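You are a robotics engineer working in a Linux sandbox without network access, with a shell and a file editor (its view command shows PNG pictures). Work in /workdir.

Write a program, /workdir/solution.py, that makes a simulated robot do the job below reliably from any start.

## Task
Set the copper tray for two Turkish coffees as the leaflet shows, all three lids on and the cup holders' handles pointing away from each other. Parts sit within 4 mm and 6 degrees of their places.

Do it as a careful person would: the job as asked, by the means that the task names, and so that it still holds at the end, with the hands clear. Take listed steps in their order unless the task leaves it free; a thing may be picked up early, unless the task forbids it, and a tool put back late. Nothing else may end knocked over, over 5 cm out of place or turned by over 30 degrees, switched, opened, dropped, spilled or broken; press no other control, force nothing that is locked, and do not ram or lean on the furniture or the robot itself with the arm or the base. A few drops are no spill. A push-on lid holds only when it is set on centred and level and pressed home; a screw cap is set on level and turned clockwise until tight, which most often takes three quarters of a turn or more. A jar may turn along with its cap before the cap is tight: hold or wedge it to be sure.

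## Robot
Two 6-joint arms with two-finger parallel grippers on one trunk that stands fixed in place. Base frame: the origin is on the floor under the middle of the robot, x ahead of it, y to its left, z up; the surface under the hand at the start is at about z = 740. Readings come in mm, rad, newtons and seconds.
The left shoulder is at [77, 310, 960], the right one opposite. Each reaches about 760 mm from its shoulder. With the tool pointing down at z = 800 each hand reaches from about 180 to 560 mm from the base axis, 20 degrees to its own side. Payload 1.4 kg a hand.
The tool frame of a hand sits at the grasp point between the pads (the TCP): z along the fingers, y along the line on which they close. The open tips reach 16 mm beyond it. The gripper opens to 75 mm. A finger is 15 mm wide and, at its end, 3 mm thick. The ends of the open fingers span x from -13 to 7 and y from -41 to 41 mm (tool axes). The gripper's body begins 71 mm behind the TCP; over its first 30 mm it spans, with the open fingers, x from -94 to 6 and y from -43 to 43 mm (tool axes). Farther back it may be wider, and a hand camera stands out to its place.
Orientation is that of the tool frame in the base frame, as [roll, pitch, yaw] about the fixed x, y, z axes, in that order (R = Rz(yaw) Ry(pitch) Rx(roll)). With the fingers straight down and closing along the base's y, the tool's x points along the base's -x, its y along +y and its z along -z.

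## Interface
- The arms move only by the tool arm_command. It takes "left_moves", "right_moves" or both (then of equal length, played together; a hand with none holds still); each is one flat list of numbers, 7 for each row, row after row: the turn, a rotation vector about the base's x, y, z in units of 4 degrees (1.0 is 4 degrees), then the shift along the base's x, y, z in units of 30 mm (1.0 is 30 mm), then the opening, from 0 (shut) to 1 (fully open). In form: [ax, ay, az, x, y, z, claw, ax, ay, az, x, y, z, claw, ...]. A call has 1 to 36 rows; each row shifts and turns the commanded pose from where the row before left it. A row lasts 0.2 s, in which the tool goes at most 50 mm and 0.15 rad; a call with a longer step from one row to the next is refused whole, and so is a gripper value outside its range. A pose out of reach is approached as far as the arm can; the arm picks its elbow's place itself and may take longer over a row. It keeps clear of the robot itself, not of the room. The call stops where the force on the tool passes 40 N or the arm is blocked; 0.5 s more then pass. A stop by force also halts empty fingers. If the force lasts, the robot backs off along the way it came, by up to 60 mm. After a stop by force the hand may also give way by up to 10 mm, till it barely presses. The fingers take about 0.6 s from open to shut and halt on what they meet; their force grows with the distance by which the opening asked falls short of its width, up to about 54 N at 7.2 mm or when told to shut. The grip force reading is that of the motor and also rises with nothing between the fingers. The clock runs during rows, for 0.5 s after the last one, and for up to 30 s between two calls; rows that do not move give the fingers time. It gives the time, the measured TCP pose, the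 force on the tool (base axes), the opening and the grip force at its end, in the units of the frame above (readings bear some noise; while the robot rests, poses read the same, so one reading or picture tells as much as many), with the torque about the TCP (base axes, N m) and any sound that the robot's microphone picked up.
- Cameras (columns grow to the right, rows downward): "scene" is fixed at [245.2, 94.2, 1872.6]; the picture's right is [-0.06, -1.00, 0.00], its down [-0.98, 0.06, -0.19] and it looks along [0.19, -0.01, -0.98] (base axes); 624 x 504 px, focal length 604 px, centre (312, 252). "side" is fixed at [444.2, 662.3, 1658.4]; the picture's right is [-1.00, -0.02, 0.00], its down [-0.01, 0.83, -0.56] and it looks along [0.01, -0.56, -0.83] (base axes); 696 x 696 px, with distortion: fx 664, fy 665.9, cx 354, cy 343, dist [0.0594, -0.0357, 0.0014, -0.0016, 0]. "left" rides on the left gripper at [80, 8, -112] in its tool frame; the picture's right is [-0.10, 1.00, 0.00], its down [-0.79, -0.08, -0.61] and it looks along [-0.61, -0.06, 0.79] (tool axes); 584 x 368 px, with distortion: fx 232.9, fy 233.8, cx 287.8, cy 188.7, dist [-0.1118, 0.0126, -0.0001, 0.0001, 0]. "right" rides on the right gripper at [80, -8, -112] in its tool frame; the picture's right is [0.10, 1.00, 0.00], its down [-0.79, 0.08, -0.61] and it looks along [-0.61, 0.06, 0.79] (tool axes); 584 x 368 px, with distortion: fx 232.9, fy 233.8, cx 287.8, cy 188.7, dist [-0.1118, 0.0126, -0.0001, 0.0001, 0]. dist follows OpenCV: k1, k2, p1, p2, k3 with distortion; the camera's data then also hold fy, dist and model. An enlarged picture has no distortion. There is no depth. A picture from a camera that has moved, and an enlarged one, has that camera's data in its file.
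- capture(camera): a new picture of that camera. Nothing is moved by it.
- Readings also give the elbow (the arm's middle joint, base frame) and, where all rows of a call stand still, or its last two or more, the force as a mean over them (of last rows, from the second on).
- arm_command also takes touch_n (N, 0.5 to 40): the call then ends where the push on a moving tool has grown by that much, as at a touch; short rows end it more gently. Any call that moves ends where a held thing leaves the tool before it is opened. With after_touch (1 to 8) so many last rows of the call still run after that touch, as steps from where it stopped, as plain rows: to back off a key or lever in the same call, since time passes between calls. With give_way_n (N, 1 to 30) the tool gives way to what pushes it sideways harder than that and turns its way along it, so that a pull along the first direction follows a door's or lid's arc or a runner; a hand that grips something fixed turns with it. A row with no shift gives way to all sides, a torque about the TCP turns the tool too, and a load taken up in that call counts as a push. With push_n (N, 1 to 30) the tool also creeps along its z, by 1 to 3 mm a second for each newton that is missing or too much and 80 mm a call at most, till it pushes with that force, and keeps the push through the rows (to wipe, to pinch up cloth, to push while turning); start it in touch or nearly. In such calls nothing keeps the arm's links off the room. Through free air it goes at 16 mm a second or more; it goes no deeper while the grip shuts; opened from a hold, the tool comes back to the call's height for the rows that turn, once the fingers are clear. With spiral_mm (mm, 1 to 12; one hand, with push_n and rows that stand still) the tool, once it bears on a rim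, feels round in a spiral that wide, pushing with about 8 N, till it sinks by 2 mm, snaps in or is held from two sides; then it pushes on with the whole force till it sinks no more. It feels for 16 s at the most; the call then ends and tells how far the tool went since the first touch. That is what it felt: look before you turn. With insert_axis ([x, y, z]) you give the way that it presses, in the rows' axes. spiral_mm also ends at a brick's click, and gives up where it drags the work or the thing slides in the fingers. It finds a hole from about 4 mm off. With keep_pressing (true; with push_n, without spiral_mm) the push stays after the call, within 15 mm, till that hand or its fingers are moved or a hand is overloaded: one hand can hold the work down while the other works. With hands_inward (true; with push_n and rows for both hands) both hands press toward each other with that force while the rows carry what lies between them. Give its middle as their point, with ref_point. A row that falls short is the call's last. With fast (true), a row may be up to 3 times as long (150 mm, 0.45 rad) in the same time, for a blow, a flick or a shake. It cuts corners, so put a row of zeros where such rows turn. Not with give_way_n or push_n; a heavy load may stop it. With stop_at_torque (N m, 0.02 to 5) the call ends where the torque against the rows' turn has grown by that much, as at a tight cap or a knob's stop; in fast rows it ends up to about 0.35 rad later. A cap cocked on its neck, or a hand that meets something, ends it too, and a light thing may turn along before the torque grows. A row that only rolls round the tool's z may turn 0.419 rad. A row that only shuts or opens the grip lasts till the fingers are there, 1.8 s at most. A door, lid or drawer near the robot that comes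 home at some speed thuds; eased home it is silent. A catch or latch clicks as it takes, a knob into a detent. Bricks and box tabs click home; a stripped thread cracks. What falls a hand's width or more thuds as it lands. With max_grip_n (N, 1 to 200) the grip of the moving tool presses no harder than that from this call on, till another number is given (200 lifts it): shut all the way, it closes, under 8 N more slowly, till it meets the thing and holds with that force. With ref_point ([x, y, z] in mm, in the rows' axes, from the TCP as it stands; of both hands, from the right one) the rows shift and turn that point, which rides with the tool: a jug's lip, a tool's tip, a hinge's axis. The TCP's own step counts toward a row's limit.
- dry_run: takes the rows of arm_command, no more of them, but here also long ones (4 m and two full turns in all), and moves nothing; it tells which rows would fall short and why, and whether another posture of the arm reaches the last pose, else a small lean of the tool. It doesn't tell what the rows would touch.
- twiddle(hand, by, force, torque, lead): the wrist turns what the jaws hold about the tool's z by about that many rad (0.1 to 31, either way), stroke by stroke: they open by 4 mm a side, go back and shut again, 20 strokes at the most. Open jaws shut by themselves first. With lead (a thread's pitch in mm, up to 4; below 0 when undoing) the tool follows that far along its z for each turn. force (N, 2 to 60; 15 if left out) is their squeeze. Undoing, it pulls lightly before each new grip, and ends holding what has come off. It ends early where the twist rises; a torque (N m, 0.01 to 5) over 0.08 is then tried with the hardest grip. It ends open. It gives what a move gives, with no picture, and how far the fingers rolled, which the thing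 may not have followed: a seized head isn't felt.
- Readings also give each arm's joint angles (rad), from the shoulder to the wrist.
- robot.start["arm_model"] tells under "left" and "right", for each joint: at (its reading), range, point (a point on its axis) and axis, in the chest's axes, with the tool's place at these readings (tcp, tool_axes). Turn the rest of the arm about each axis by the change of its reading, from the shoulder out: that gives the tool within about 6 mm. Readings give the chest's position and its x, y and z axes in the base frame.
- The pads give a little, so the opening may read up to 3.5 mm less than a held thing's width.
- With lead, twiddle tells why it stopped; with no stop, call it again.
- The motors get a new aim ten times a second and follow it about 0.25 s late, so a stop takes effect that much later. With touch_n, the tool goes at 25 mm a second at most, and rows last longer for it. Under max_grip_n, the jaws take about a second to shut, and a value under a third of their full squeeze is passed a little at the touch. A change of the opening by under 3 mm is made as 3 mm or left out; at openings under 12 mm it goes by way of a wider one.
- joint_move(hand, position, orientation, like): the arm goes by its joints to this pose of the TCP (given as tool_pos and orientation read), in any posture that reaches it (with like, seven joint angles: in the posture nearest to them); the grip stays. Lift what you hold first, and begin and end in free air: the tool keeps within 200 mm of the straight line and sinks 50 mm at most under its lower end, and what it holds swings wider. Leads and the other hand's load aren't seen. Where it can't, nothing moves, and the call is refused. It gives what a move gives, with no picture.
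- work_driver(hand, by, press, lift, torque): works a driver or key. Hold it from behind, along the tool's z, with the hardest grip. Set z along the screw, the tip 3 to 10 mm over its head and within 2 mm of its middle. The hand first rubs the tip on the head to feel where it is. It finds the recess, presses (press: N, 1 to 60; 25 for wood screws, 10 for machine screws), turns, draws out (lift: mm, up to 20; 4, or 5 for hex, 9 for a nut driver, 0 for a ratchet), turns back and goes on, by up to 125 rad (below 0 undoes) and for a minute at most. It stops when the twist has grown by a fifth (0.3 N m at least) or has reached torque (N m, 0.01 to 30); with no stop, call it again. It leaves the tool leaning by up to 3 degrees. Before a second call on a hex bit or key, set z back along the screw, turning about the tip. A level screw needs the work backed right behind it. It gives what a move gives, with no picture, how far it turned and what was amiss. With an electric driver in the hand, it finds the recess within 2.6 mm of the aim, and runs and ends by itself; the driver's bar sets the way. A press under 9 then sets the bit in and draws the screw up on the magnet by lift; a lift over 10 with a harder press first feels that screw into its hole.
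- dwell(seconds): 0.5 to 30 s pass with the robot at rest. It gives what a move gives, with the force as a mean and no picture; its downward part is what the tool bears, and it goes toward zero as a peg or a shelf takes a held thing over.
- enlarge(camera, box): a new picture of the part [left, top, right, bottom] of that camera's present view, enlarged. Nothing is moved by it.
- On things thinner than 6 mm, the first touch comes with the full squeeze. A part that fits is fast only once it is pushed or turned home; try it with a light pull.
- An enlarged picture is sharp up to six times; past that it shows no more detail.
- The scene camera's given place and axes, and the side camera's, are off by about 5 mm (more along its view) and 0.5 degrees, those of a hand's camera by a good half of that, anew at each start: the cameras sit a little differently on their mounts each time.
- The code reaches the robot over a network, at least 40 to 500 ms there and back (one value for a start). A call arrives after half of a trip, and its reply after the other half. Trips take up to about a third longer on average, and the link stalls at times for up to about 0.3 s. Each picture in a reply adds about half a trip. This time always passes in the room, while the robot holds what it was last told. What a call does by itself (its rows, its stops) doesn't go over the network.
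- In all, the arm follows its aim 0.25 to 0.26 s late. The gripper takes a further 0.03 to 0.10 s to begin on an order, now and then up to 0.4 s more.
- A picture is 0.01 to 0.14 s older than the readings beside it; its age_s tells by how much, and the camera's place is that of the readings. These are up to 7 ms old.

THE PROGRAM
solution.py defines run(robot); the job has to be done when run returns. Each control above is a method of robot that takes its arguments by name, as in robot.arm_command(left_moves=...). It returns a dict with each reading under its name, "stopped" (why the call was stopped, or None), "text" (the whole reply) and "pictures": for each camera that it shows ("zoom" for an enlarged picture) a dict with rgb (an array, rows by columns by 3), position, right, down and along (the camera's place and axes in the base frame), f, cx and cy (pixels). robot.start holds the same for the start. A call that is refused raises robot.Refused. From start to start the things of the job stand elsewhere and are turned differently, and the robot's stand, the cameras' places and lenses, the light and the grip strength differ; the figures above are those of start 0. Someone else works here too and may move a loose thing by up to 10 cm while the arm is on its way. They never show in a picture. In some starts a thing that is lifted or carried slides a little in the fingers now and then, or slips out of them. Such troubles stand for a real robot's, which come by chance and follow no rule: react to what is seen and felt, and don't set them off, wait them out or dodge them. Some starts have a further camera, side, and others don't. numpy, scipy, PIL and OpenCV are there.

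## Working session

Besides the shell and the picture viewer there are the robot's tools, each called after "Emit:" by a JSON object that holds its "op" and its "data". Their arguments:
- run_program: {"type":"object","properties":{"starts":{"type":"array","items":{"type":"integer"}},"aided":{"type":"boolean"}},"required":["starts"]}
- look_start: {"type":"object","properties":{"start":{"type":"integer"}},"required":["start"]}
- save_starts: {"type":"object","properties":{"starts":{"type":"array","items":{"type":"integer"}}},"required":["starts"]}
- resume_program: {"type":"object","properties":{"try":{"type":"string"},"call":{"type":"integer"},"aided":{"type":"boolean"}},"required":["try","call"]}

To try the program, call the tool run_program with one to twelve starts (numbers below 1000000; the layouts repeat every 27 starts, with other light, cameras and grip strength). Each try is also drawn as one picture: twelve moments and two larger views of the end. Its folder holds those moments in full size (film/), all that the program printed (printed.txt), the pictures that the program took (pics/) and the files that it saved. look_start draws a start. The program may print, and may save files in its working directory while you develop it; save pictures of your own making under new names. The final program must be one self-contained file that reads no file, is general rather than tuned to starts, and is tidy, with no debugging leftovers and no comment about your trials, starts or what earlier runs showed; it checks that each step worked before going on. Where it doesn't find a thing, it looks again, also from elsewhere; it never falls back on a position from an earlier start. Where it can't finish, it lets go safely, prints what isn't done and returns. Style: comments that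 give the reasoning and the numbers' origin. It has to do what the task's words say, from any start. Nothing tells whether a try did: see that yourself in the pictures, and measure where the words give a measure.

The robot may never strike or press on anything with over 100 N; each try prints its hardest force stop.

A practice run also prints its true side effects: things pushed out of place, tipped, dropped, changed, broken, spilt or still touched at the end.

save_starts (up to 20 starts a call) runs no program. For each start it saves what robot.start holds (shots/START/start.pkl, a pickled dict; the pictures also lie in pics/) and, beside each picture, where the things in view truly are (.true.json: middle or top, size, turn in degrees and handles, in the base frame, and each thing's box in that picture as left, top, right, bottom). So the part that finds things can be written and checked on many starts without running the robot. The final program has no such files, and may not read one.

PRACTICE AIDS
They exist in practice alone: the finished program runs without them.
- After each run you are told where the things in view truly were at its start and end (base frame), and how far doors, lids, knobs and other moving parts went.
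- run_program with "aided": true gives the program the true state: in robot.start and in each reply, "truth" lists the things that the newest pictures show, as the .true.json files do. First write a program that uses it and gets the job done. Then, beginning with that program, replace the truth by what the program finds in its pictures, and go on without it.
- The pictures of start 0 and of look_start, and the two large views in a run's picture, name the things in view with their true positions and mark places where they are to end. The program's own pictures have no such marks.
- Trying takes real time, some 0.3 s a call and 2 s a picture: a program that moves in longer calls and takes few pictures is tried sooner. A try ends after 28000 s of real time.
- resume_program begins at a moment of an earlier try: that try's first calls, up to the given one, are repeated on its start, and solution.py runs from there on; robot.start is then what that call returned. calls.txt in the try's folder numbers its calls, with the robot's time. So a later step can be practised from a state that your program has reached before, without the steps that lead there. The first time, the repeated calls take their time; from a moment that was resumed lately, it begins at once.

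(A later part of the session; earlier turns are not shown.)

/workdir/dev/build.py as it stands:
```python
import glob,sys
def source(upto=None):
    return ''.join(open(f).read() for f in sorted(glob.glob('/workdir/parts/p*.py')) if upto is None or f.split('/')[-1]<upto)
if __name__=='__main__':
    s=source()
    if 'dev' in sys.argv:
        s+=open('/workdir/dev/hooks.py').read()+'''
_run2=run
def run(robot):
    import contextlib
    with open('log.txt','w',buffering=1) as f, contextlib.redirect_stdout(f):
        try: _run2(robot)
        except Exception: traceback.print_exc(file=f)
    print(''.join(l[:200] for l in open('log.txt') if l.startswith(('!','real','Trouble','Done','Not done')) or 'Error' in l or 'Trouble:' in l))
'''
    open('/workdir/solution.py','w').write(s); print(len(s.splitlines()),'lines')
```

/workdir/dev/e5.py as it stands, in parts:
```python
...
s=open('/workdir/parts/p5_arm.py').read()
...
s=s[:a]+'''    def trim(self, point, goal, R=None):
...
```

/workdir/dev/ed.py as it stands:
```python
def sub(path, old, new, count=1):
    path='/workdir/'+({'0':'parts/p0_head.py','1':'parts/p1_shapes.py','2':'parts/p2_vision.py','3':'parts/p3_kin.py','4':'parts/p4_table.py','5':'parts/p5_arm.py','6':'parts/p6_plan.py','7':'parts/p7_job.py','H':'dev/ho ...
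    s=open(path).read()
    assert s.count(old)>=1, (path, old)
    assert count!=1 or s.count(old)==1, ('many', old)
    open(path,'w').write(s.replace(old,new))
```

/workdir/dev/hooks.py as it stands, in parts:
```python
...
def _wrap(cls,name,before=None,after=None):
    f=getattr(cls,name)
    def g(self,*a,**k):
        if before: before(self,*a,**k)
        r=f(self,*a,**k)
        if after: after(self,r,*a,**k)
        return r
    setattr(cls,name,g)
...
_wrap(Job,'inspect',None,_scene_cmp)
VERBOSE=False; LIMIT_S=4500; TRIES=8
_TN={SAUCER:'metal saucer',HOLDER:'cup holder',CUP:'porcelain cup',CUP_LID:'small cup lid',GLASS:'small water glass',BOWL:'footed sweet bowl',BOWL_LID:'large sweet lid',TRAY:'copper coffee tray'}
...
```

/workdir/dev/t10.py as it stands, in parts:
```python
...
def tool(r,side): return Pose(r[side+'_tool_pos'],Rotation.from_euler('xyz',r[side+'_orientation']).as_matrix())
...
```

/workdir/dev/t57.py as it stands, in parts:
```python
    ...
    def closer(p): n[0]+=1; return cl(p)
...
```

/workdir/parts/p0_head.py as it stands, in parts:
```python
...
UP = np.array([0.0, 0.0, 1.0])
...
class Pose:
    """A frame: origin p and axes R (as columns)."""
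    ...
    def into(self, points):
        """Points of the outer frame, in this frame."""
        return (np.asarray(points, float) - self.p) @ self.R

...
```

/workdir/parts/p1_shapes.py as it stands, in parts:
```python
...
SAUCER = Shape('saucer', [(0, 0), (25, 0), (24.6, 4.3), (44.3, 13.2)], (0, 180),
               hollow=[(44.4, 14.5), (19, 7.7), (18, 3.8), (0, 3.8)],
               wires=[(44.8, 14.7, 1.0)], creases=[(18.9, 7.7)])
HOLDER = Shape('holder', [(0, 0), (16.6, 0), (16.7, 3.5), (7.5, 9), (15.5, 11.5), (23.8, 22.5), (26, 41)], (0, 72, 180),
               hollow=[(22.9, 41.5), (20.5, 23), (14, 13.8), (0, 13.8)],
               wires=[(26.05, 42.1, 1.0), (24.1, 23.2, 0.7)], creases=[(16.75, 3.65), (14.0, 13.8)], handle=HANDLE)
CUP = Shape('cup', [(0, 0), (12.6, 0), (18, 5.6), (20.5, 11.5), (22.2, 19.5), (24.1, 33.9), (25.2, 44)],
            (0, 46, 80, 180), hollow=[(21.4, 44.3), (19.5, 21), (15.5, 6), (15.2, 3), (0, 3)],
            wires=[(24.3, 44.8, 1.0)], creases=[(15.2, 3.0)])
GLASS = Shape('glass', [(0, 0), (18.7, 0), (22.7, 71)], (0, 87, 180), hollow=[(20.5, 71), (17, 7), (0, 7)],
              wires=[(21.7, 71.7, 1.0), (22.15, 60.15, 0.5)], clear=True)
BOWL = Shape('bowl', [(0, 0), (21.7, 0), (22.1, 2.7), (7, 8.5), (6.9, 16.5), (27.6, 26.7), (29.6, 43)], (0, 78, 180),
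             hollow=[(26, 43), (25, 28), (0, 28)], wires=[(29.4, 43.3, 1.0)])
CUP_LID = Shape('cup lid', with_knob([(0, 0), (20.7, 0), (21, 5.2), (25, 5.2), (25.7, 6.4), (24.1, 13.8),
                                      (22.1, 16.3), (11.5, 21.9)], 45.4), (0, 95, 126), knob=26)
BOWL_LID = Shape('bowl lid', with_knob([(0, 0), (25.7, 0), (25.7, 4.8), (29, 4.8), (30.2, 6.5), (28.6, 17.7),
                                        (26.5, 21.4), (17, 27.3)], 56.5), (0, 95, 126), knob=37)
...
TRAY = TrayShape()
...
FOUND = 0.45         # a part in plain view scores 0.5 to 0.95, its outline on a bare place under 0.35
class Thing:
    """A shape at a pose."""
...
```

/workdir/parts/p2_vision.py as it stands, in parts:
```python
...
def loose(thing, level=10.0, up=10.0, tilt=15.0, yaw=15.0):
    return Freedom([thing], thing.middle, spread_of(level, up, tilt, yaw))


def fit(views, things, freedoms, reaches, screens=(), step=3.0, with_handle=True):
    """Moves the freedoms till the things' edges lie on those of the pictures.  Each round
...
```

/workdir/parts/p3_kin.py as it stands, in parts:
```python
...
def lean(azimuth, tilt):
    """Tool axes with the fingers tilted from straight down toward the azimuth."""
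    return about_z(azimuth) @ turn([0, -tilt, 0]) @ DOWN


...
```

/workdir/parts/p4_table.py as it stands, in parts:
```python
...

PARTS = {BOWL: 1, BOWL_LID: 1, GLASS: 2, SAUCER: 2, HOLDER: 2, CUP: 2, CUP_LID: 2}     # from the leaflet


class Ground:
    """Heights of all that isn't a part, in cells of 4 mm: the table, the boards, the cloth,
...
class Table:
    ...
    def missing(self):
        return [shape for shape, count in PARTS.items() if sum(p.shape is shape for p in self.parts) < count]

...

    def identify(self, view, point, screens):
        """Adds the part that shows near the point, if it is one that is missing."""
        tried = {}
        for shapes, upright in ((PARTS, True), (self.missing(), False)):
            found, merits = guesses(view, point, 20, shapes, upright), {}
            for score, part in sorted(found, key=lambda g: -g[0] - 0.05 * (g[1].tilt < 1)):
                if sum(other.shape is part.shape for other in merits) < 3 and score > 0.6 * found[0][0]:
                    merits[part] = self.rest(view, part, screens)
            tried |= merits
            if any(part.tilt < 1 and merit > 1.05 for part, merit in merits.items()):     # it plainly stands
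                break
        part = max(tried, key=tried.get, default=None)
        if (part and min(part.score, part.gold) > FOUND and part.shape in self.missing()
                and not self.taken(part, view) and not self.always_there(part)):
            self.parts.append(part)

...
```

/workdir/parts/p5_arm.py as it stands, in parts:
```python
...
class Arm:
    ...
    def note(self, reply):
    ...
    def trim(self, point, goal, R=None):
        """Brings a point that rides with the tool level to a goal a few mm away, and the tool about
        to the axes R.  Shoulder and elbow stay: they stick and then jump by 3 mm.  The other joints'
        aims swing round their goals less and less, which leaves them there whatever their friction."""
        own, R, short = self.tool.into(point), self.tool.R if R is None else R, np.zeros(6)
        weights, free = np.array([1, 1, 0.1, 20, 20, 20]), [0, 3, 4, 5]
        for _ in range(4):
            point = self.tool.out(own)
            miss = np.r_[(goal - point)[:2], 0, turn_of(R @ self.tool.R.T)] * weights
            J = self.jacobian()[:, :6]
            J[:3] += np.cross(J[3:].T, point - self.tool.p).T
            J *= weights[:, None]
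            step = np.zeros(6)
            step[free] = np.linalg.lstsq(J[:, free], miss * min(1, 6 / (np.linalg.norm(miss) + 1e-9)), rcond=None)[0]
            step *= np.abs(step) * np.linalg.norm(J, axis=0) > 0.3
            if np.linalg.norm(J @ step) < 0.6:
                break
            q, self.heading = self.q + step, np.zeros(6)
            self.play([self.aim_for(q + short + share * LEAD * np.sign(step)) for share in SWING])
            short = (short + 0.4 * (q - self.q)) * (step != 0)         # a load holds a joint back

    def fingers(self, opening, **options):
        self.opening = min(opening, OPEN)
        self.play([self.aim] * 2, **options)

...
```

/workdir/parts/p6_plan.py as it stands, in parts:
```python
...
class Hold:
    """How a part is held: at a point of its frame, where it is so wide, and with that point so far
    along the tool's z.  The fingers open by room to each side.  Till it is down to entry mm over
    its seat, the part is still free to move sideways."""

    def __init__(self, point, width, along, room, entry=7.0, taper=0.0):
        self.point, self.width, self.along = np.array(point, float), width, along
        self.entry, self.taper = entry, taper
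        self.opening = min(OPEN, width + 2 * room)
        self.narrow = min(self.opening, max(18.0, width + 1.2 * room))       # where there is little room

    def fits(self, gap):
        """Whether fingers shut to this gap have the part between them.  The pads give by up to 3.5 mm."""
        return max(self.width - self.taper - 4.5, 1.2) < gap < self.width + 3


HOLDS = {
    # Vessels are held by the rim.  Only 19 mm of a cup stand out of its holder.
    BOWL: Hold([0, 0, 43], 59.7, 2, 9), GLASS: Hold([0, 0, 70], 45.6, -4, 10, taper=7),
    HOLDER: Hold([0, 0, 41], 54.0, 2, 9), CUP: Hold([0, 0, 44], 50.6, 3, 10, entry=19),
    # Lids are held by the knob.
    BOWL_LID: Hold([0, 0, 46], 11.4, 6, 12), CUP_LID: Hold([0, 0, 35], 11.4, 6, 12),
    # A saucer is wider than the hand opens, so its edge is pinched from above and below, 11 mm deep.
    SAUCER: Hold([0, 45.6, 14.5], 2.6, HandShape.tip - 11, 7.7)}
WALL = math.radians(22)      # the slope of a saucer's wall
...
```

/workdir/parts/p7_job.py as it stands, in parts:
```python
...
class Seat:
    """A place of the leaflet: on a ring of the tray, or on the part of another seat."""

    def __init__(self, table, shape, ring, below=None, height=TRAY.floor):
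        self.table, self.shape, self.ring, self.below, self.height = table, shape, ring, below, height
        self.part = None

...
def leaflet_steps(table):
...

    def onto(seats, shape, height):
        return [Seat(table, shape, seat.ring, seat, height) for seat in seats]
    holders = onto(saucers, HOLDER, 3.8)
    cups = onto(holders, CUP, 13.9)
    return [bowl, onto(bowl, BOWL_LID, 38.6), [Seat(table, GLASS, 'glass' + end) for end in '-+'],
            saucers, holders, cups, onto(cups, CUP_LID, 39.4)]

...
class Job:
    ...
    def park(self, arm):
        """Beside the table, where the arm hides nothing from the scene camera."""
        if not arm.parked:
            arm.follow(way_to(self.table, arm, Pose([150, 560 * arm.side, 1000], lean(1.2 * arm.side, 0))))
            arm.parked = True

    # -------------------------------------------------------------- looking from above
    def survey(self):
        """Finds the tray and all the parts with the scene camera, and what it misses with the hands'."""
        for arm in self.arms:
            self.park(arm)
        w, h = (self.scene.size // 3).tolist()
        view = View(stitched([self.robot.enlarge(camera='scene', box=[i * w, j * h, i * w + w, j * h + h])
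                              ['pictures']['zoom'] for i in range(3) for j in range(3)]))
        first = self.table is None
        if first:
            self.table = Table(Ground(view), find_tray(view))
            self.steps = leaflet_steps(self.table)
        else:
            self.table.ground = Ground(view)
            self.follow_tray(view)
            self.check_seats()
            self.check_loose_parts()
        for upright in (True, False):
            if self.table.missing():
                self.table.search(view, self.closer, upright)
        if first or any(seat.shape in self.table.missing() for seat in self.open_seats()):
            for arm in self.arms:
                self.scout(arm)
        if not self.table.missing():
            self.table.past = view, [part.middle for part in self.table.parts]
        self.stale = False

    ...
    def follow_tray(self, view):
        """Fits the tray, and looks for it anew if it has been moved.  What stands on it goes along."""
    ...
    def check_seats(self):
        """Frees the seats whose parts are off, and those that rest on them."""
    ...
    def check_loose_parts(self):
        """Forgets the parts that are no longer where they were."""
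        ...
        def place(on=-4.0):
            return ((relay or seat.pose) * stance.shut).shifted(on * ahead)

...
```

```bash
cd /workdir; grep -c "fingers closed to 0" runs/03[3-8]*/log.txt | grep -v ":0"; cat dev/ed.py; cat > /tmp/e1.py <<'E'
import sys; sys.path.insert(0,'/workdir/dev')
from ed import sub
sub(5,'''        own, R, short = self.tool.into(point), self.tool.R if R is None else R, np.zeros(6)
        weights, free = np.array([1, 1, 0.1, 20, 20, 20]), [0, 3, 4, 5]
''','''        own, R, short = self.tool.into(point), self.tool.R if R is None else R, np.zeros(6)
        weights, free, kept = np.array([1, 1, 0.1, 20, 20, 20]), [0, 3, 4, 5], self.q[1:3] + self.sag[1:3] / 2
''')
sub(5,'''            q, self.heading = self.q + step, np.zeros(6)
''','''            q, self.heading = self.q + step, np.zeros(6)
            q[1:3] = kept
''')
sub(5,'''    def fingers(self, opening''','''    def anchor(self):
        """Rows only add to the commanded pose, which a stop leaves unknown by several mm.  A move by
        the joints sets it outright.  For free air only."""
        self.note(self.robot.joint_move(hand=self.name, position=self.aim.p.tolist(),
                                        orientation=Rotation.from_matrix(self.aim.R).as_euler('xyz').tolist(),
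                                        like=np.insert(self.q, 2, 0).tolist()))

    def fingers(self, opening''')
sub(7,'''lean(1.2 * arm.side, 0))))
            arm.parked = True''','''lean(1.2 * arm.side, 0))))
            arm.anchor()
            arm.parked = True''')
sub(6,'''    its seat, the part is still free to move sideways."""

    def __init__(self, point, width, along, room, entry=7.0, taper=0.0):
        self.point, self.width, self.along = np.array(point, float), width, along
        self.entry, self.taper = entry, taper
''','''    its seat, the part is still free to move sideways.  The pads give, so the shut fingers read
    the width with an error within the span."""

    def __init__(self, point, width, along, room, entry=7.0, span=(-4.5, 3.0)):
        self.point, self.width, self.along = np.array(point, float), width, along
        self.entry, self.span = entry, span
''')
sub(6,'''        """Whether fingers shut to this gap have the part between them.  The pads give by up to 3.5 mm."""
        return max(self.width - self.taper - 4.5, 1.2) < gap < self.width + 3
''','''        """Whether fingers shut to this gap have the part between them, and nothing else."""
        return self.span[0] < gap - self.width < self.span[1]
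''')
sub(6,'''    # Vessels are held by the rim.  Only 19 mm of a cup stand out of its holder.
    BOWL: Hold([0, 0, 43], 59.7, 2, 9), GLASS: Hold([0, 0, 70], 45.6, -4, 10, taper=7),
    HOLDER: Hold([0, 0, 41], 54.0, 2, 9), CUP: Hold([0, 0, 44], 50.6, 3, 10, entry=19),
''','''    # Vessels are held by the rim.  A glass tapers.  Only 19 mm of a cup stand out of its holder, which is 3 mm wider.
    BOWL: Hold([0, 0, 43], 59.7, 2, 9), GLASS: Hold([0, 0, 70], 45.6, -4, 10, span=(-11.5, 3)),
    HOLDER: Hold([0, 0, 41], 54.0, 2, 9), CUP: Hold([0, 0, 44], 50.6, 3, 10, entry=19, span=(-4.5, 0)),
''')
sub(6,"HandShape.tip - 11, 7.7)}","HandShape.tip - 11, 7.7, span=(-1.4, 3))}")
sub(4,'''CUP_LID: 2}     # from the leaflet
''','''CUP_LID: 2}     # from the leaflet
# What sits on what, and how much higher its foot is then.
SITS_ON = {BOWL_LID: (BOWL, 38.6), HOLDER: (SAUCER, 3.8), CUP: (HOLDER, 13.9), CUP_LID: (CUP, 39.4)}
''')
sub(4,'''    def identify(self, view, point, screens):''','''    def search_stacks(self, closer):
        """Looks for the missing parts on those that they fit; one may have slipped into its place."""
        for shape, (lower, height) in SITS_ON.items():
            for base in [part for part in self.parts if part.shape is lower and part.tilt < 8]:
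                part = Thing(shape, base.pose * Pose(height * UP))
                if shape in self.missing() and all(np.linalg.norm(other.middle - part.middle) > 8
                                                   for other in self.parts):
                    view = closer(part.middle)
                    fit([view], [part], [loose(part, 1.5, 0.3, 2)], [4, 2.5, 1.5], self.parts, with_handle=False)
                    base.pose = ...

    def identify(self, view, point, screens):''') if False else None
E
python /tmp/e1.py; cat parts/p2_vision*
```

```text
runs/037_start56/log.txt:6
runs/037_start67/log.txt:5
def sub(path, old, new, count=1):
    path='/workdir/'+({'0':'parts/p0_head.py','1':'parts/p1_shapes.py','2':'parts/p2_vision.py','3':'parts/p3_kin.py','4':'parts/p4_table.py','5':'parts/p5_arm.py','6':'parts/p6_plan.py','7':'parts/p7_job.py','H':'dev/hooks.py'}.get(str(path),path))
    s=open(path).read()
    assert s.count(old)>=1, (path, old)
    assert count!=1 or s.count(old)==1, ('many', old)
    open(path,'w').write(s.replace(old,new))


# ------------------------------------------------------------------ pictures and fitting

def channels(rgb):
    """Brightness, two hues and goldness.  They are logarithms, so that shade and a
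    colour cast shift them evenly and leave the steps at edges as they are."""
    r, g, b = cv2.split(np.log(rgb.astype(np.float32) + 12))
    gold = g - b - 0.5 * np.abs(r - g - 0.2)      # gold has r - g near 0.2, copper near 0.55
    return cv2.merge([(r + g + b) / 3, 1.5 * (r - g), 1.5 * (g - b), gold])


class View:
    """A picture with its camera; the pose's axes are right, down and along."""

    def __init__(self, picture, pose=None):
        axes = np.array([picture['right'], picture['down'], picture['along']]).T
        self.pose = pose or Pose(picture['position'], Rotation.from_matrix(axes).as_matrix())
        self.f = np.array([picture['f'], picture.get('fy', picture['f'])])
        self.centre = np.array([picture['cx'], picture['cy']])
        self.dist = picture.get('dist')
        self.rgb = picture['rgb']
        self.size = np.array(self.rgb.shape[1::-1])
        self.pyramid = [self.rgb]

    @cached_property
    def data(self):
        return cv2.GaussianBlur(channels(self.rgb), (0, 0), 0.7)

    def project(self, points):
        """Pixel coordinates (from the picture's corner) and depths of points."""
        q = self.pose.into(np.atleast_2d(points))
        depth = np.maximum(q[:, 2], 1e-3)
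        xy = np.clip(q[:, :2] / depth[:, None], -3, 3)
        if self.dist is not None:
            k1, k2, p1, p2, k3 = self.dist
            x, y = xy.T
            r2 = x * x + y * y
            k = 1 + r2 * (k1 + r2 * (k2 + r2 * k3))
            xy = np.c_[x * k + 2 * p1 * x * y + p2 * (r2 + 2 * x * x),
                       y * k + p1 * (r2 + 2 * y * y) + 2 * p2 * x * y]
        return xy * self.f + self.centre, depth

    def shows(self, points, border=0.0):
        uv, depth = self.project(points)
        return (depth > 20) & np.all((uv > border) & (uv < self.size - border), axis=1)

    def sample(self, image, uv):
        uv = (uv - 0.5).astype(np.float32)
        return cv2.remap(image, uv[..., 0], uv[..., 1], cv2.INTER_LINEAR, borderMode=cv2.BORDER_REPLICATE)

    def across(self, rows):
        """For edge samples: pixels, the picture's normals there, and pixels per mm."""
        uv = self.project(rows[:, :3])[0]
        side = unit(np.cross(rows[:, 3:6], rows[:, :3] - self.pose.p))
        side *= np.where(np.sum(side * rows[:, 6:9], axis=1) < 0, -1, 1)[:, None]
        run = unit(self.project(rows[:, :3] + 0.1 * rows[:, 3:6])[0] - uv)
        normal = np.c_[run[:, 1], -run[:, 0]]
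        scale = np.sum((self.project(rows[:, :3] + 0.1 * side)[0] - uv) * normal, axis=1) / 0.1
        return uv, normal * np.sign(scale)[:, None], np.maximum(np.abs(scale), 1e-3), side

    def measure(self, rows, reach):
        """Looks across each edge sample, reach mm to either side.  Gives the direction of
        the look, the offsets (mm) and strengths (0 to 1) of the best three edges found,
        and the size of a pixel."""
        uv, normal, scale, side = self.across(rows)
        kind, width = rows[:, 9], rows[:, 10] * scale
        half = int(2 * (reach * np.median(scale) + width.max()) + 8)
        t = np.arange(-half, half + 1) * 0.5
        uv = uv + normal * (width * (kind == PLAIN))[:, None]
        line = uv[:, None] + normal[:, None] * t[:, None]
        run = 1.5 * np.c_[-normal[:, 1], normal[:, 0]][:, None]
        data = sum(self.sample(self.data, line + k * run) for k in (-1, 0, 1)) / 3
        slope = np.zeros_like(data)
        slope[:, 2:-2] = data[:, 4:] - data[:, :-4]
        plain = np.linalg.norm(slope[..., :3], axis=2)
        gold = np.ascontiguousarray(slope[..., 3])
        # A wire is a rise of goldness and a fall, its own width apart.
        column, row = np.meshgrid(np.arange(len(t)) + 0.5, np.arange(len(rows)) + 0.5)
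        apart = 2 * np.hypot(width, 1.0)[:, None] - 0.3
        rise = np.maximum(self.sample(gold, np.dstack([column - apart, row])), 0)
        fall = np.maximum(-self.sample(gold, np.dstack([column + apart, row])), 0)
        response = np.where(kind[:, None] == WIRE, np.sqrt(rise * fall),
                            np.where(kind[:, None] == PLAIN, plain, np.maximum(-gold, 0)))
        left, mid, right = response[:, :-2], response[:, 1:-1], response[:, 2:]
        offset = (t[1:-1] + 0.25 * (right - left) / np.maximum(2 * mid - left - right, 1e-6)) / scale[:, None]
        peak = (mid > left) & (mid >= right) & (np.abs(offset) < reach)
        strength = np.where(peak, mid * mid / (mid * mid + 0.08 ** 2), 0)    # grain stays under 0.04
        best = np.argsort(-strength * (1 - 0.4 * np.minimum(np.abs(offset) / reach, 1)), axis=1)[:, :3]
        return (side, np.take_along_axis(np.where(peak, offset, 0), best, 1),
                np.take_along_axis(strength, best, 1), 1 / scale)

    def ray_to(self, uv, height):
        """Where the ray through a pixel (of a picture without distortion) is at that height."""
        ray = self.pose.R @ [*((uv - self.centre) / self.f), 1.0]
        return self.pose.p + ray * (height - self.pose.p[2]) / min(ray[2], -0.05)

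    def facing(self, point, half, scale, along=None):
        """What a camera in the same place would show that looks straight at the point (or along
        the given way), half mm to each side of it at scale pixels per mm."""
        along = unit(point - self.pose.p) if along is None else along
        right = unit(np.cross(self.pose.R[:, 1], along))
        down = np.cross(along, right)
        n = int(half * scale)
        x, y = np.meshgrid(*[(np.arange(2 * n) + 0.5 - n) / scale] * 2)
        points = point + x.reshape(-1, 1) * right + y.reshape(-1, 1) * down
        off_x, off_y, distance = np.array([right, down, along]) @ (point - self.pose.p)
        halvings = int(np.clip(math.log2(self.f[0] / distance / scale) + 0.3, 0, 3))
        while len(self.pyramid) <= halvings:
            self.pyramid.append(cv2.resize(self.pyramid[-1], None, fx=0.5, fy=0.5, interpolation=cv2.INTER_AREA))
        uv = self.project(points)[0].reshape(2 * n, 2 * n, 2) / 2 ** halvings
        return View(dict(position=self.pose.p, right=right, down=down, along=along, f=distance * scale,
                         cx=n - off_x * scale, cy=n - off_y * scale, rgb=self.sample(self.pyramid[halvings], uv)))


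def enlarged(robot, camera, view, point, half):
    """A new picture that shows half mm above and below the point, enlarged six times at most."""
    (uv,), (depth,) = view.project(point)
    size = view.size * np.clip(2 * half * view.f[0] / depth / view.size[1], 1 / 6, 0.9)
    corner = np.clip(uv - size / 2, 0, view.size - size)
    box = [int(round(edge)) for edge in (*corner, *(corner + size))]
    return View(robot.enlarge(camera=camera, box=box)['pictures']['zoom'], view.pose)


def stitched(tiles):
    """One picture from enlarged parts of a camera's view."""
    f = tiles[0]['f']
    boxes = [np.array([-t['cx'], -t['cy'], t['rgb'].shape[1] - t['cx'], t['rgb'].shape[0] - t['cy']]) * f / t['f']
             for t in tiles]
    corner = np.min(boxes, axis=0)[:2]
    width, height = np.round(np.max(boxes, axis=0)[2:] - corner).astype(int)
    rgb = np.zeros((height, width, 3), np.uint8)
    for tile, box in zip(tiles, boxes):
        k = f / tile['f']
        rgb = cv2.warpAffine(tile['rgb'], np.c_[k * np.eye(2), box[:2] - corner + (k - 1) / 2], (width, height),
                             rgb, cv2.INTER_NEAREST, cv2.BORDER_TRANSPARENT)
    return dict(tiles[0], rgb=rgb, cx=-corner[0], cy=-corner[1])


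def spread_of(level, up, tilt, yaw):
    """A covariance from mm level and up and from degrees of tilt and of yaw."""
    return np.diag(np.r_[level, level, up, np.radians([tilt, tilt, yaw])] ** 2)


class Freedom:
    """Things or views that may move as one in a fit, and how far that is likely: the
    covariance of their shift and of their turn about the pivot."""

    def __init__(self, members, pivot, covariance):
        self.members, self.pivot = members, np.array(pivot, float)
        self.covariance = self.left_over = covariance        # before the fit and after it
        self.moved = np.zeros(6)

    def apply(self, twist):
        R = turn(twist[3:])
        for member in self.members:
            member.pose = member.pose.turned(R, self.pivot).shifted(twist[:3])
        self.pivot = self.pivot + twist[:3]
        self.moved += twist


def loose(thing, level=10.0, up=10.0, tilt=15.0, yaw=15.0):
    return Freedom([thing], thing.middle, spread_of(level, up, tilt, yaw))


def fit(views, things, freedoms, reaches, screens=(), step=3.0, with_handle=True):
    """Moves the freedoms till the things' edges lie on those of the pictures.  Each round
    looks less far.  Sets each thing's score: the share of its edges that were found."""
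    screens = list(screens)
    # Glints and shadows make a part look a percent larger or smaller; that must not pass for distance.
    sized = [thing for thing in things if isinstance(thing.shape, Shape)]
    prior = block_diag(*[np.linalg.inv(f.covariance) for f in freedoms], np.eye(len(sized)) / 0.012 ** 2)
    for reach in reaches:
        parts = []
        for index, thing in enumerate(things):
            rows = thing.edges(views[0].pose.p, step, screens, with_handle)
            for view in views:                      # the sharpest view comes first
                shown = view.shows(rows[:, :3], 5) if len(rows) else np.zeros(0, bool)
                seen, rows = rows[shown], rows[~shown]
                if len(seen) == 0:
                    continue
                side, offset, strength, pixel = view.measure(seen, reach)
                growth = np.sum(side * (seen[:, :3] - thing.middle), axis=1, keepdims=True)
                jacobian = np.hstack([((thing in f.members) - (view in f.members))
                                      * np.c_[side, np.cross(seen[:, :3] - f.pivot, side)] for f in freedoms]
                                     + [growth * (thing is other) for other in sized])
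                parts.append((jacobian, offset, strength, pixel, seen[:, 9], np.full(len(seen), index)))
        for thing in things:
            thing.score = thing.gold = thing.seen = 0
        if not parts:
            return
        jacobian, offset, strength, pixel, kind, owner = map(np.concatenate, zip(*parts))
        # An edge is good to half a pixel; the shapes to 0.15 mm at wires, 0.4 mm elsewhere.
        noise = np.hypot(0.5 * pixel, np.where(kind == PLAIN, 0.4, 0.15))
        moved = np.concatenate([f.moved for f in freedoms] + [np.zeros(len(sized))])
        twist = np.zeros(len(prior))
        for share in (0.6, 0.45, 0.3, 0.2, 0.12):
            sigma = np.hypot(share * reach, noise)[:, None]
            miss = offset - (jacobian @ twist)[:, None]
            weight = strength * np.exp(-0.5 * (miss / sigma) ** 2)
            weight /= weight.sum(axis=1, keepdims=True) + 0.15
            # Neighbouring samples share their errors: about six of them count as one.
            weight /= 6 * (noise[:, None] ** 2 + 0.25 * (sigma ** 2 - noise[:, None] ** 2))
            normal = jacobian.T @ (jacobian * weight.sum(axis=1)[:, None]) + prior
            twist = np.linalg.solve(normal, jacobian.T @ (weight * offset).sum(axis=1) - prior @ moved)
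        for k, freedom in enumerate(freedoms):
            freedom.apply(twist[6 * k:6 * k + 6])
    miss = offset - (jacobian @ twist)[:, None]
    found = (strength * np.exp(-0.125 * (miss / noise[:, None]) ** 2)).max(axis=1)
    for index, thing in enumerate(things):
        own, gold = owner == index, (owner == index) & (kind != PLAIN)
        thing.seen = int(own.sum())
        thing.score = float(found[own].sum() / (own.sum() + 3))
        thing.gold = float(found[gold].sum() / max(gold.sum() + 1, 16))
    left_over = np.linalg.inv(normal)
    for k, freedom in enumerate(freedoms):
        freedom.left_over = left_over[6 * k:6 * k + 6, 6 * k:6 * k + 6]


class Finder:
    """Finds where in a view a set of edges fits, by adding up shifted maps of edges in
    each direction.  It is meant for views with about one pixel per mm."""

    def __init__(self, view):
        self.view, self.maps = view, {}

    def map(self, kind, sector):
        if (kind, sector) not in self.maps:
            data = self.view.data
            n = np.array([math.cos(sector * math.pi / 8), math.sin(sector * math.pi / 8)])

            def at(image, shift):
                return cv2.warpAffine(image, np.c_[np.eye(2), -shift], image.shape[1::-1],
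                                      borderMode=cv2.BORDER_REPLICATE)
            gold, run = np.ascontiguousarray(data[..., 3]), np.array([-n[1], n[0]])
            if kind == WIRE:
                value = gold - np.maximum(at(gold, 2.5 * n), at(gold, -2.5 * n))
                value -= 0.7 * np.maximum(gold - np.maximum(at(gold, 2.5 * run), at(gold, -2.5 * run)), 0)
            elif kind == GOLD_EDGE:
                value = 0.7 * (at(gold, -1.2 * n) - at(gold, 1.2 * n) - np.abs(at(gold, run) - at(gold, -run)))
            else:
                value = (np.linalg.norm((at(data, n) - at(data, -n))[..., :3], axis=2)
                         - np.linalg.norm((at(data, run) - at(data, -run))[..., :3], axis=2))
            value = np.maximum(value, 0) ** 2
            value = cv2.dilate(value / (value + 0.08 ** 2), np.ones((3, 3), np.uint8))
            value = cv2.GaussianBlur(value, (0, 0), 0.9)
            # Where edges are everywhere, as in print, one more of them tells little.
            self.maps[kind, sector] = value - 0.7 * cv2.blur(value, (21, 21))
        return self.maps[kind, sector]

    def scores(self, rows, border, roll=0.0):
        """How well the edges fit when the picture's middle is moved to each pixel that is at
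        least border away from its sides; they may be rolled about that middle."""
        uv, normal, scale, _ = self.view.across(rows)
        kinds = rows[:, 9].astype(int)
        uv = uv + normal * (rows[:, 10] * scale * (kinds == PLAIN))[:, None] - self.view.size / 2
        corners = np.round(uv @ about_z(roll)[:2, :2].T).astype(int) + border
        angles = np.arctan2(normal[:, 1], normal[:, 0]) + roll
        sectors = np.round(angles * 8 / math.pi).astype(int) % np.where(kinds == GOLD_EDGE, 16, 8)
        inside = np.all((corners >= 0) & (corners <= 2 * border), axis=1)
        w, h = self.view.size - 2 * border
        total = np.zeros((h, w), np.float32)
        for (x, y), kind, sector in zip(corners[inside].tolist(), kinds[inside].tolist(), sectors[inside].tolist()):
            total += self.map(kind, sector)[y:y + h, x:x + w]
        return total / (inside.sum() + 4)

    def best(self, rows, border, count=1, roll=0.0):
        """The best places for the edges: their scores, and their shifts in pixels."""
        scores, found = self.scores(rows, border, roll), []
        for _ in range(count):
            _, value, _, (x, y) = cv2.minMaxLoc(scores)
            found.append((value, np.array([x, y]) + border - self.view.size / 2))
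            cv2.circle(scores, (x, y), 12, -1.0, -1)
        return found
```

```bash
cd /workdir; cat > /tmp/e2.py <<'E'
import sys; sys.path.insert(0,'/workdir/dev')
from ed import sub
sub(4,'''    def identify(self, view, point, screens):''','''    def search_stacks(self, closer):
        """Looks for the missing parts on those that they fit: one may have slipped into its place.
        The rims of the two look much alike, so this needs more proof than elsewhere."""
        for shape, (lower, height) in SITS_ON.items():
            for base in [part for part in self.parts if part.shape is lower and part.tilt < 8]:
                part = Thing(shape, base.pose * Pose(height * UP))
                if shape in self.missing() and all(np.linalg.norm(p.middle - part.middle) > 8 for p in self.parts):
                    fit([closer(part.middle)], [part], [loose(part, 1.5, 0.3, 2)], [3, 2, 1.5], self.parts, 2.0, False)
                    if part.score > FOUND + 0.17:
                        self.parts.append(part)

    def identify(self, view, point, screens):''')
sub(7,'''            self.follow_tray(view)
            self.check_seats()
            self.check_loose_parts()''','''            self.follow_tray(view)
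            self.table.search_stacks(self.closer)
            self.check_seats()
            self.check_loose_parts()''')
sub(7,'''    def onto(seats, shape, height):
        return [Seat(table, shape, seat.ring, seat, height) for seat in seats]
    holders = onto(saucers, HOLDER, 3.8)
    cups = onto(holders, CUP, 13.9)
    return [bowl, onto(bowl, BOWL_LID, 38.6), [Seat(table, GLASS, 'glass' + end) for end in '-+'],
            saucers, holders, cups, onto(cups, CUP_LID, 39.4)]''','''    def onto(seats, shape):
        return [Seat(table, shape, seat.ring, seat) for seat in seats]
    holders = onto(saucers, HOLDER)
    cups = onto(holders, CUP)
    return [bowl, onto(bowl, BOWL_LID), [Seat(table, GLASS, 'glass' + end) for end in '-+'],
            saucers, holders, cups, onto(cups, CUP_LID)]''')
sub(7,'''    def __init__(self, table, shape, ring, below=None, height=TRAY.floor):
        self.table, self.shape, self.ring, self.below, self.height = table, shape, ring, below, height
''','''    def __init__(self, table, shape, ring, below=None):
        self.table, self.shape, self.ring, self.below = table, shape, ring, below
        self.height = SITS_ON[shape][1] if below else TRAY.floor
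''')
sub('H','''VERBOSE=False;''','''def _nest(s,*a):
    for seat in s.seats:
        if seat.below and seat.below.part and not any(o.below is seat and o.part for o in s.seats):
            part=Thing(seat.shape,seat.below.part.pose*Pose(seat.height*UP))
            fit([s.closer(part.middle)], [part], [loose(part, 1.5, 0.3, 2)], [3, 2, 1.5], [p for p in s.table.parts if p is not seat.part], 2.0, False)
            print('   NEST',seat.shape.name,bool(seat.part),f'{part.score:.2f} {part.gold:.2f}')
_wrap(Job,'inspect',None,_nest)
VERBOSE=False;''')
E
python /tmp/e2.py; python dev/build.py dev
```

```text
2210 lines
```

Emit:
{"op": "run_program", "data": {"starts": [81,82,83,84,85,86,87], "aided": true}}

```text
start 81: the program ran to its end; ended at 1136 s after 718 calls; force stops 0; side effects: none; picture: runs/040_start81/film.png
truly, at the start (base frame, mm): copper coffee tray middle [455.0, 69.0, 747.0], turned -179.0 degrees; metal saucer middle [441.0, 249.0, 756.0], turned -80.0 degrees; cup holder middle [423.0, 426.0, 769.0], turned 4.0 degrees; porcelain cup middle [550.0, 300.0, 770.0], turned -90.0 degrees; small cup lid middle [583.0, 441.0, 770.0], turned 106.0 degrees; small water glass middle [675.0, 380.0, 784.0], turned -8.0 degrees; metal saucer middle [403.0, -143.0, 756.0], turned 60.0 degrees; cup holder middle [445.0, -317.0, 769.0], turned -20.0 degrees; porcelain cup middle [535.0, -188.0, 770.0], turned 24.0 degrees; small cup lid middle [543.0, -266.0, 770.0], turned -88.0 degrees; small water glass middle [649.0, -373.0, 760.0], turned -178.0 degrees; footed sweet bowl middle [643.0, 305.0, 770.0], turned -90.0 degrees; large sweet lid middle [632.0, -158.0, 776.0], turned -88.0 degrees; cup board middle [545.0,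 355.0, 744.0], turned -90.0 degrees; sweets board middle [536.0, -211.0, 744.0], turned -88.0 degrees
truly, at the end (base frame, mm): copper coffee tray middle [455.0, 69.0, 747.0], turned -179.0 degrees; metal saucer middle [542.0, 108.0, 752.0], turned -137.0 degrees; cup holder middle [552.0, 108.0, 769.0], turned 0.0 degrees; porcelain cup middle [542.0, 109.0, 784.0], turned -113.0 degrees; small cup lid middle [542.0, 108.0, 823.0], turned -22.0 degrees; small water glass middle [374.0, 9.0, 780.0], turned -146.0 degrees; metal saucer middle [367.0, 106.0, 752.0], turned 149.0 degrees; cup holder middle [357.0, 105.0, 769.0], turned -178.0 degrees; porcelain cup middle [365.0, 105.0, 784.0], turned -88.0 degrees; small cup lid middle [365.0, 104.0, 823.0], turned -41.0 degrees; small water glass middle [539.0, 12.0, 780.0], turned 1.0 degrees; footed sweet bowl middle [454.0, 33.0, 766.0], turned 137.0 degrees; large sweet lid middle [454.0, 33.0, 810.0], turned -102.0 degrees
Done: the tray is set.
real time 1301.2274358272552

start 82: the program ran to its end; ended at 1392 s after 774 calls; force stops 0; side effects: none; picture: runs/040_start82/film.png
truly, at the start (base frame, mm): copper coffee tray middle [496.0, 87.0, 747.0], turned 12.0 degrees; metal saucer middle [448.0, 319.0, 756.0], turned -88.0 degrees; cup holder middle [404.0, 504.0, 759.0], turned 175.0 degrees; porcelain cup middle [557.0, 325.0, 770.0], turned -177.0 degrees; small cup lid middle [535.0, 393.0, 770.0], turned -171.0 degrees; small water glass middle [660.0, 403.0, 784.0], turned 14.0 degrees; metal saucer middle [404.0, -139.0, 756.0], turned 46.0 degrees; cup holder middle [402.0, -286.0, 769.0], turned 152.0 degrees; porcelain cup middle [550.0, -170.0,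 770.0], turned -90.0 degrees; small cup lid middle [553.0, -270.0, 770.0], turned -173.0 degrees; small water glass middle [664.0, -320.0, 784.0], turned -163.0 degrees; footed sweet bowl middle [634.0, 320.0, 770.0], turned -88.0 degrees; large sweet lid middle [625.0, -94.0, 772.0], turned -74.0 degrees; cup board middle [535.0, 367.0, 744.0], turned -88.0 degrees; sweets board middle [545.0, -225.0, 744.0], turned -90.0 degrees; teal t-shirt middle [666.0, 611.0, 771.0], its own corners (two of the hem, then the upper outer ends) [[700.0, 583.0, 742.0], [642.0, 594.0, 741.0], [580.0, 579.0, 741.0], [714.0, 648.0, 741.0]], the middle of its top edge [609.0, 626.0, 762.0], 20% lying open
truly, at the end (base frame, mm): copper coffee tray middle [496.0, 87.0, 747.0], turned 12.0 degrees; metal saucer middle [590.0, 68.0, 752.0], turned -88.0 degrees; cup holder middle [599.0, 70.0, 769.0], turned 10.0 degrees; porcelain cup middle [589.0, 68.0, 784.0], turned -147.0 degrees; small cup lid middle [589.0, 68.0, 823.0], turned 65.0 degrees; small water glass middle [566.0, 159.0, 780.0], turned 26.0 degrees; metal saucer middle [417.0, 31.0, 752.0], turned 64.0 degrees; cup holder middle [407.0, 30.0, 769.0], turned -169.0 degrees; porcelain cup middle [417.0, 31.0, 784.0], turned 152.0 degrees; small cup lid middle [417.0, 32.0, 823.0], turned 104.0 degrees; small water glass middle [404.0, 128.0, 780.0], turned -176.0 degrees; footed sweet bowl middle [488.0, 121.0, 766.0], turned -76.0 degrees; large sweet lid middle [488.0, 121.0, 810.0], turned -58.0 degrees
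Trouble: the cup or a thing near it is not where it was
Done: the tray is set.
real time 1568.3303740024567

start 83: the program ran to its end; ended at 833 s after 641 calls; force stops 0; side effects: none; picture: runs/040_start83/film.png
truly, at the start (base frame, mm): copper coffee tray middle [465.0, 99.0, 747.0], turned -173.0 degrees; metal saucer middle [457.0, 310.0, 756.0], turned -90.0 degrees; cup holder middle [457.0, 433.0, 769.0], turned -37.0 degrees; porcelain cup middle [550.0, 300.0, 770.0], turned -90.0 degrees; small cup lid middle [570.0, 451.0, 770.0], turned 7.0 degrees; small water glass middle [675.0, 408.0, 784.0], turned 74.0 degrees; metal saucer middle [410.0, -197.0, 756.0], turned 17.0 degrees; cup holder middle [420.0, -303.0, 769.0], turned -88.0 degrees; porcelain cup middle [520.0, -190.0, 770.0], turned -84.0 degrees; small cup lid middle [543.0, -325.0, 770.0], turned 131.0 degrees; small water glass middle [624.0, -290.0, 784.0], turned -84.0 degrees; footed sweet bowl middle [625.0, 331.0, 770.0], turned -165.0 degrees; large sweet lid middle [597.0, -204.0, 776.0], turned 17.0 degrees; sweets board middle [521.0, -245.0, 744.0], turned -84.0 degrees; cup board middle [545.0, 355.0, 744.0], turned -90.0 degrees
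truly, at the end (base frame, mm): copper coffee tray middle [465.0, 99.0, 747.0], turned -173.0 degrees; metal saucer middle [549.0, 147.0, 752.0], turned -118.0 degrees; cup holder middle [557.0, 148.0, 769.0], turned 8.0 degrees; porcelain cup middle [547.0, 147.0, 784.0], turned 103.0 degrees; small cup lid middle [548.0, 147.0, 823.0], turned -26.0 degrees; small water glass middle [554.0, 51.0, 780.0], turned -39.0 degrees; metal saucer middle [373.0, 126.0, 752.0], turned 99.0 degrees; cup holder middle [365.0, 125.0, 769.0], turned -172.0 degrees; porcelain cup middle [374.0, 127.0, 784.0], turned 163.0 degrees; small cup lid middle [374.0, 127.0, 823.0], turned 88.0 degrees; small water glass middle [390.0, 33.0, 780.0], turned -146.0 degrees; footed sweet bowl middle [469.0, 63.0, 766.0], turned 42.0 degrees; large sweet lid middle [468.0, 63.0, 810.0], turned 50.0 degrees
Done: the tray is set.
real time 1013.9546136856079

start 84: the program ran to its end; ended at 1353 s after 663 calls; force stops 0; side effects: none; picture: runs/040_start84/film.png
truly, at the start (base frame, mm): copper coffee tray middle [520.0, 67.0, 747.0], turned -90.0 degrees; metal saucer middle [420.0, 291.0, 756.0], turned -94.0 degrees; cup holder middle [400.0, 426.0, 769.0], turned -134.0 degrees; porcelain cup middle [523.0, 309.0, 770.0], turned -92.0 degrees; small cup lid middle [530.0, 390.0, 770.0], turned -98.0 degrees; small water glass middle [616.0, 438.0, 784.0], turned -63.0 degrees; metal saucer middle [394.0, -190.0, 754.0], turned 72.0 degrees; cup holder middle [404.0, -333.0, 769.0], turned -112.0 degrees; porcelain cup middle [518.0, -199.0, 770.0], turned 171.0 degrees; small cup lid middle [590.0, -314.0, 770.0], turned 104.0 degrees; small water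 glass middle [666.0, -266.0, 784.0], turned -164.0 degrees; footed sweet bowl middle [616.0, 311.0, 770.0], turned -92.0 degrees; large sweet lid middle [639.0, -145.0, 776.0], turned -149.0 degrees; sweets board middle [545.0, -225.0, 744.0], turned -90.0 degrees; cup board middle [520.0, 364.0, 744.0], turned -92.0 degrees
truly, at the end (base frame, mm): copper coffee tray middle [520.0, 67.0, 747.0], turned -90.0 degrees; metal saucer middle [420.0, 291.0, 756.0], turned -94.0 degrees; cup holder middle [400.0, 426.0, 769.0], turned -134.0 degrees; porcelain cup middle [523.0, 309.0, 770.0], turned -92.0 degrees; small cup lid middle [530.0, 390.0, 770.0], turned -98.0 degrees; small water glass middle [616.0, 438.0, 784.0], turned -63.0 degrees; metal saucer middle [394.0, -190.0, 754.0], turned 72.0 degrees; cup holder middle [404.0, -333.0, 769.0], turned -112.0 degrees; porcelain cup middle [518.0, -199.0, 770.0], turned 171.0 degrees; small cup lid middle [590.0, -314.0, 770.0], turned 104.0 degrees; small water glass middle [666.0, -266.0, 784.0], turned -164.0 degrees; footed sweet bowl middle [630.0, 246.0, 770.0], turned -26.0 degrees; large sweet lid middle [639.0, -145.0, 776.0], turned -149.0 degrees
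Trouble: the left arm was stopped: stopped in row 10 (left hand): the held thing left the tool; the commanded pose is now the measured one
Trouble: no bowl is found
Trouble: no bowl is found
Trouble: no bowl is found
Trouble: no bowl is found
Trouble: no bowl is found
Trouble: no bowl is found
Trouble: no bowl is found
Not done: bowl, bowl lid, glass, glass, saucer, saucer, holder, holder, cup, cup, cup lid, cup lid
real time 2000.3240821361542

start 85: the program ran to its end; ended at 1245 s after 678 calls; force stops 0; side effects: none; picture: runs/040_start85/film.png
truly, at the start (base frame, mm): copper coffee tray middle [505.0, 165.0, 747.0], turned -90.0 degrees; metal saucer middle [437.0, 395.0, 756.0], turned -161.0 degrees; cup holder middle [330.0, 521.0, 761.0], turned 171.0 degrees; porcelain cup middle [552.0, 363.0, 770.0], turned -28.0 degrees; small cup lid middle [486.0, 537.0, 770.0], turned -55.0 degrees; small water glass middle [663.0, 464.0, 784.0], turned -64.0 degrees; metal saucer middle [453.0, -45.0, 756.0], turned 89.0 degrees; cup holder middle [417.0, -191.0, 769.0], turned 91.0 degrees; porcelain cup middle [550.0, -70.0, 770.0], turned -90.0 degrees; small cup lid middle [558.0, -232.0, 770.0], turned 149.0 degrees; small water glass middle [660.0, -193.0, 784.0], turned -6.0 degrees; footed sweet bowl middle [637.0, 377.0, 770.0], turned 96.0 degrees; large sweet lid middle [643.0, -75.0, 776.0], turned -90.0 degrees; cup board middle [545.0, 455.0, 744.0], turned -90.0 degrees; teal t-shirt middle [666.0, 711.0, 771.0], its own corners (two of the hem, then the upper outer ends) [[700.0, 683.0, 742.0], [642.0, 694.0, 741.0], [580.0, 679.0, 741.0], [714.0, 748.0, 741.0]], the middle of its top edge [609.0, 726.0, 762.0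], 20% lying open
truly, at the end (base frame, mm): copper coffee tray middle [505.0, 165.0, 747.0], turned -90.0 degrees; metal saucer middle [467.0, 255.0, 752.0], turned -144.0 degrees; cup holder middle [468.0, 263.0, 769.0], turned 89.0 degrees; porcelain cup middle [467.0, 253.0, 784.0], turned 107.0 degrees; small cup lid middle [467.0, 252.0, 823.0], turned 69.0 degrees; small water glass middle [564.0, 248.0, 780.0], turned -115.0 degrees; metal saucer middle [468.0, 76.0, 752.0], turned 70.0 degrees; cup holder middle [468.0, 68.0, 769.0], turned -90.0 degrees; porcelain cup middle [468.0, 78.0, 784.0], turned -27.0 degrees; small cup lid middle [468.0, 77.0, 823.0], turned 169.0 degrees; small water glass middle [563.0, 83.0, 780.0], turned 33.0 degrees; footed sweet bowl middle [541.0, 165.0, 766.0], turned 6.0 degrees; large sweet lid middle [541.0, 164.0, 810.0], turned -80.0 degrees
Done: the tray is set.
real time 1380.433026790619

start 86: the program ran to its end; ended at 785 s after 617 calls; force stops 0; side effects: none; picture: runs/040_start86/film.png
truly, at the start (base frame, mm): copper coffee tray middle [471.0, 13.0, 747.0], turned 21.0 degrees; metal saucer middle [406.0, 241.0, 756.0], turned -122.0 degrees; cup holder middle [449.0, 484.0, 761.0], turned -110.0 degrees; porcelain cup middle [551.0, 296.0, 770.0], turned -89.0 degrees; small cup lid middle [559.0, 391.0, 770.0], turned 173.0 degrees; small water glass middle [638.0, 340.0, 784.0], turned 151.0 degrees; metal saucer middle [398.0, -215.0, 756.0], turned -91.0 degrees; cup holder middle [422.0, -370.0, 769.0], turned 85.0 degrees; porcelain cup middle [551.0, -184.0, 770.0], turned -31.0 degrees; small cup lid middle [573.0, -368.0, 770.0], turned -3.0 degrees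; small water glass middle [506.0, -326.0, 784.0], turned -101.0 degrees; footed sweet bowl middle [643.0, 255.0, 770.0], turned -90.0 degrees; large sweet lid middle [643.0, -225.0, 776.0], turned -90.0 degrees; sweets board middle [545.0, -275.0, 744.0], turned -90.0 degrees; cup board middle [545.0, 305.0, 744.0], turned -90.0 degrees; teal t-shirt middle [666.0, 561.0, 771.0], its own corners (two of the hem, then the upper outer ends) [[700.0, 533.0, 742.0], [642.0, 544.0, 741.0], [580.0, 529.0, 741.0], [714.0, 598.0, 741.0]], the middle of its top edge [609.0, 576.0, 762.0], 20% lying open
truly, at the end (base frame, mm): copper coffee tray middle [471.0, 13.0, 747.0], turned 21.0 degrees; metal saucer middle [404.0, -54.0, 752.0], turned 165.0 degrees; cup holder middle [395.0, -57.0, 769.0], turned -158.0 degrees; porcelain cup middle [565.0, 9.0, 784.0], turned 137.0 degrees; small cup lid middle [566.0, 9.0, 823.0], turned 59.0 degrees; small water glass middle [528.0, 96.0, 780.0], turned 172.0 degrees; metal saucer middle [566.0, 9.0, 752.0], turned -173.0 degrees; cup holder middle [575.0, 12.0, 769.0], turned 21.0 degrees; porcelain cup middle [403.0, -54.0, 784.0], turned 170.0 degrees; small cup lid middle [404.0, -55.0, 823.0], turned -161.0 degrees; small water glass middle [374.0, 38.0, 780.0], turned 159.0 degrees; footed sweet bowl middle [457.0, 46.0, 766.0], turned -69.0 degrees; large sweet lid middle [458.0, 46.0, 810.0], turned -70.0 degrees
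Done: the tray is set.
real time 942.9106585979462

start 87: the program ran to its end; ended at 1036 s after 704 calls; force stops 0; side effects: none; picture: runs/040_start87/film.png
truly, at the start (base frame, mm): copper coffee tray middle [505.0, 65.0, 747.0], turned -90.0 degrees; metal saucer middle [432.0, 282.0, 756.0], turned 89.0 degrees; cup holder middle [312.0, 413.0, 761.0], turned 33.0 degrees; porcelain cup middle [530.0, 264.0, 770.0], turned 41.0 degrees; small cup lid middle [512.0, 462.0, 770.0], turned -69.0 degrees; small water glass middle [621.0, 390.0, 784.0], turned 146.0 degrees; metal saucer middle [382.0, -151.0, 753.0], turned -5.0 degrees; cup holder middle [396.0, -281.0, 769.0], turned 86.0 degrees; porcelain cup middle [545.0, -163.0, 770.0], turned -91.0 degrees; small cup lid middle [542.0, -299.0, 770.0], turned 113.0 degrees; small water glass middle [668.0, -323.0, 784.0], turned -153.0 degrees; footed sweet bowl middle [643.0, 305.0, 770.0], turned -90.0 degrees; large sweet lid middle [631.0, -194.0, 776.0], turned -117.0 degrees; sweets board middle [539.0, -218.0, 744.0], turned -91.0 degrees; cup board middle [545.0, 355.0, 744.0], turned -90.0 degrees; teal t-shirt middle [666.0, 611.0, 771.0], its own corners (two of the hem, then the upper outer ends) [[700.0, 583.0, 742.0], [642.0, 594.0, 741.0], [580.0, 579.0, 741.0], [714.0, 648.0, 741.0]], the middle of its top edge [609.0, 626.0, 762.0], 20% lying open
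truly, at the end (base frame, mm): copper coffee tray middle [505.0, 65.0, 747.0], turned -90.0 degrees; metal saucer middle [468.0, 154.0, 752.0], turned 121.0 degrees; cup holder middle [467.0, 162.0, 769.0], turned 89.0 degrees; porcelain cup middle [467.0, 153.0, 784.0], turned -149.0 degrees; small cup lid middle [467.0, 153.0, 823.0], turned 53.0 degrees; small water glass middle [563.0, 147.0, 780.0], turned 86.0 degrees; metal saucer middle [468.0, -24.0, 752.0], turned 61.0 degrees; cup holder middle [467.0, -33.0, 769.0], turned -92.0 degrees; porcelain cup middle [468.0, -24.0, 784.0], turned -70.0 degrees; small cup lid middle [467.0, -23.0, 823.0], turned -1.0 degrees; small water glass middle [564.0, -16.0, 780.0], turned -168.0 degrees; footed sweet bowl middle [540.0, 64.0, 766.0], turned 179.0 degrees; large sweet lid middle [540.0, 64.0, 810.0], turned -87.0 degrees
Trouble: the left arm was stopped: stopped in row 10 (left hand): the held thing left the tool; the commanded pose is now the measured one
Done: the tray is set.
real time 1218.9815645217896
```

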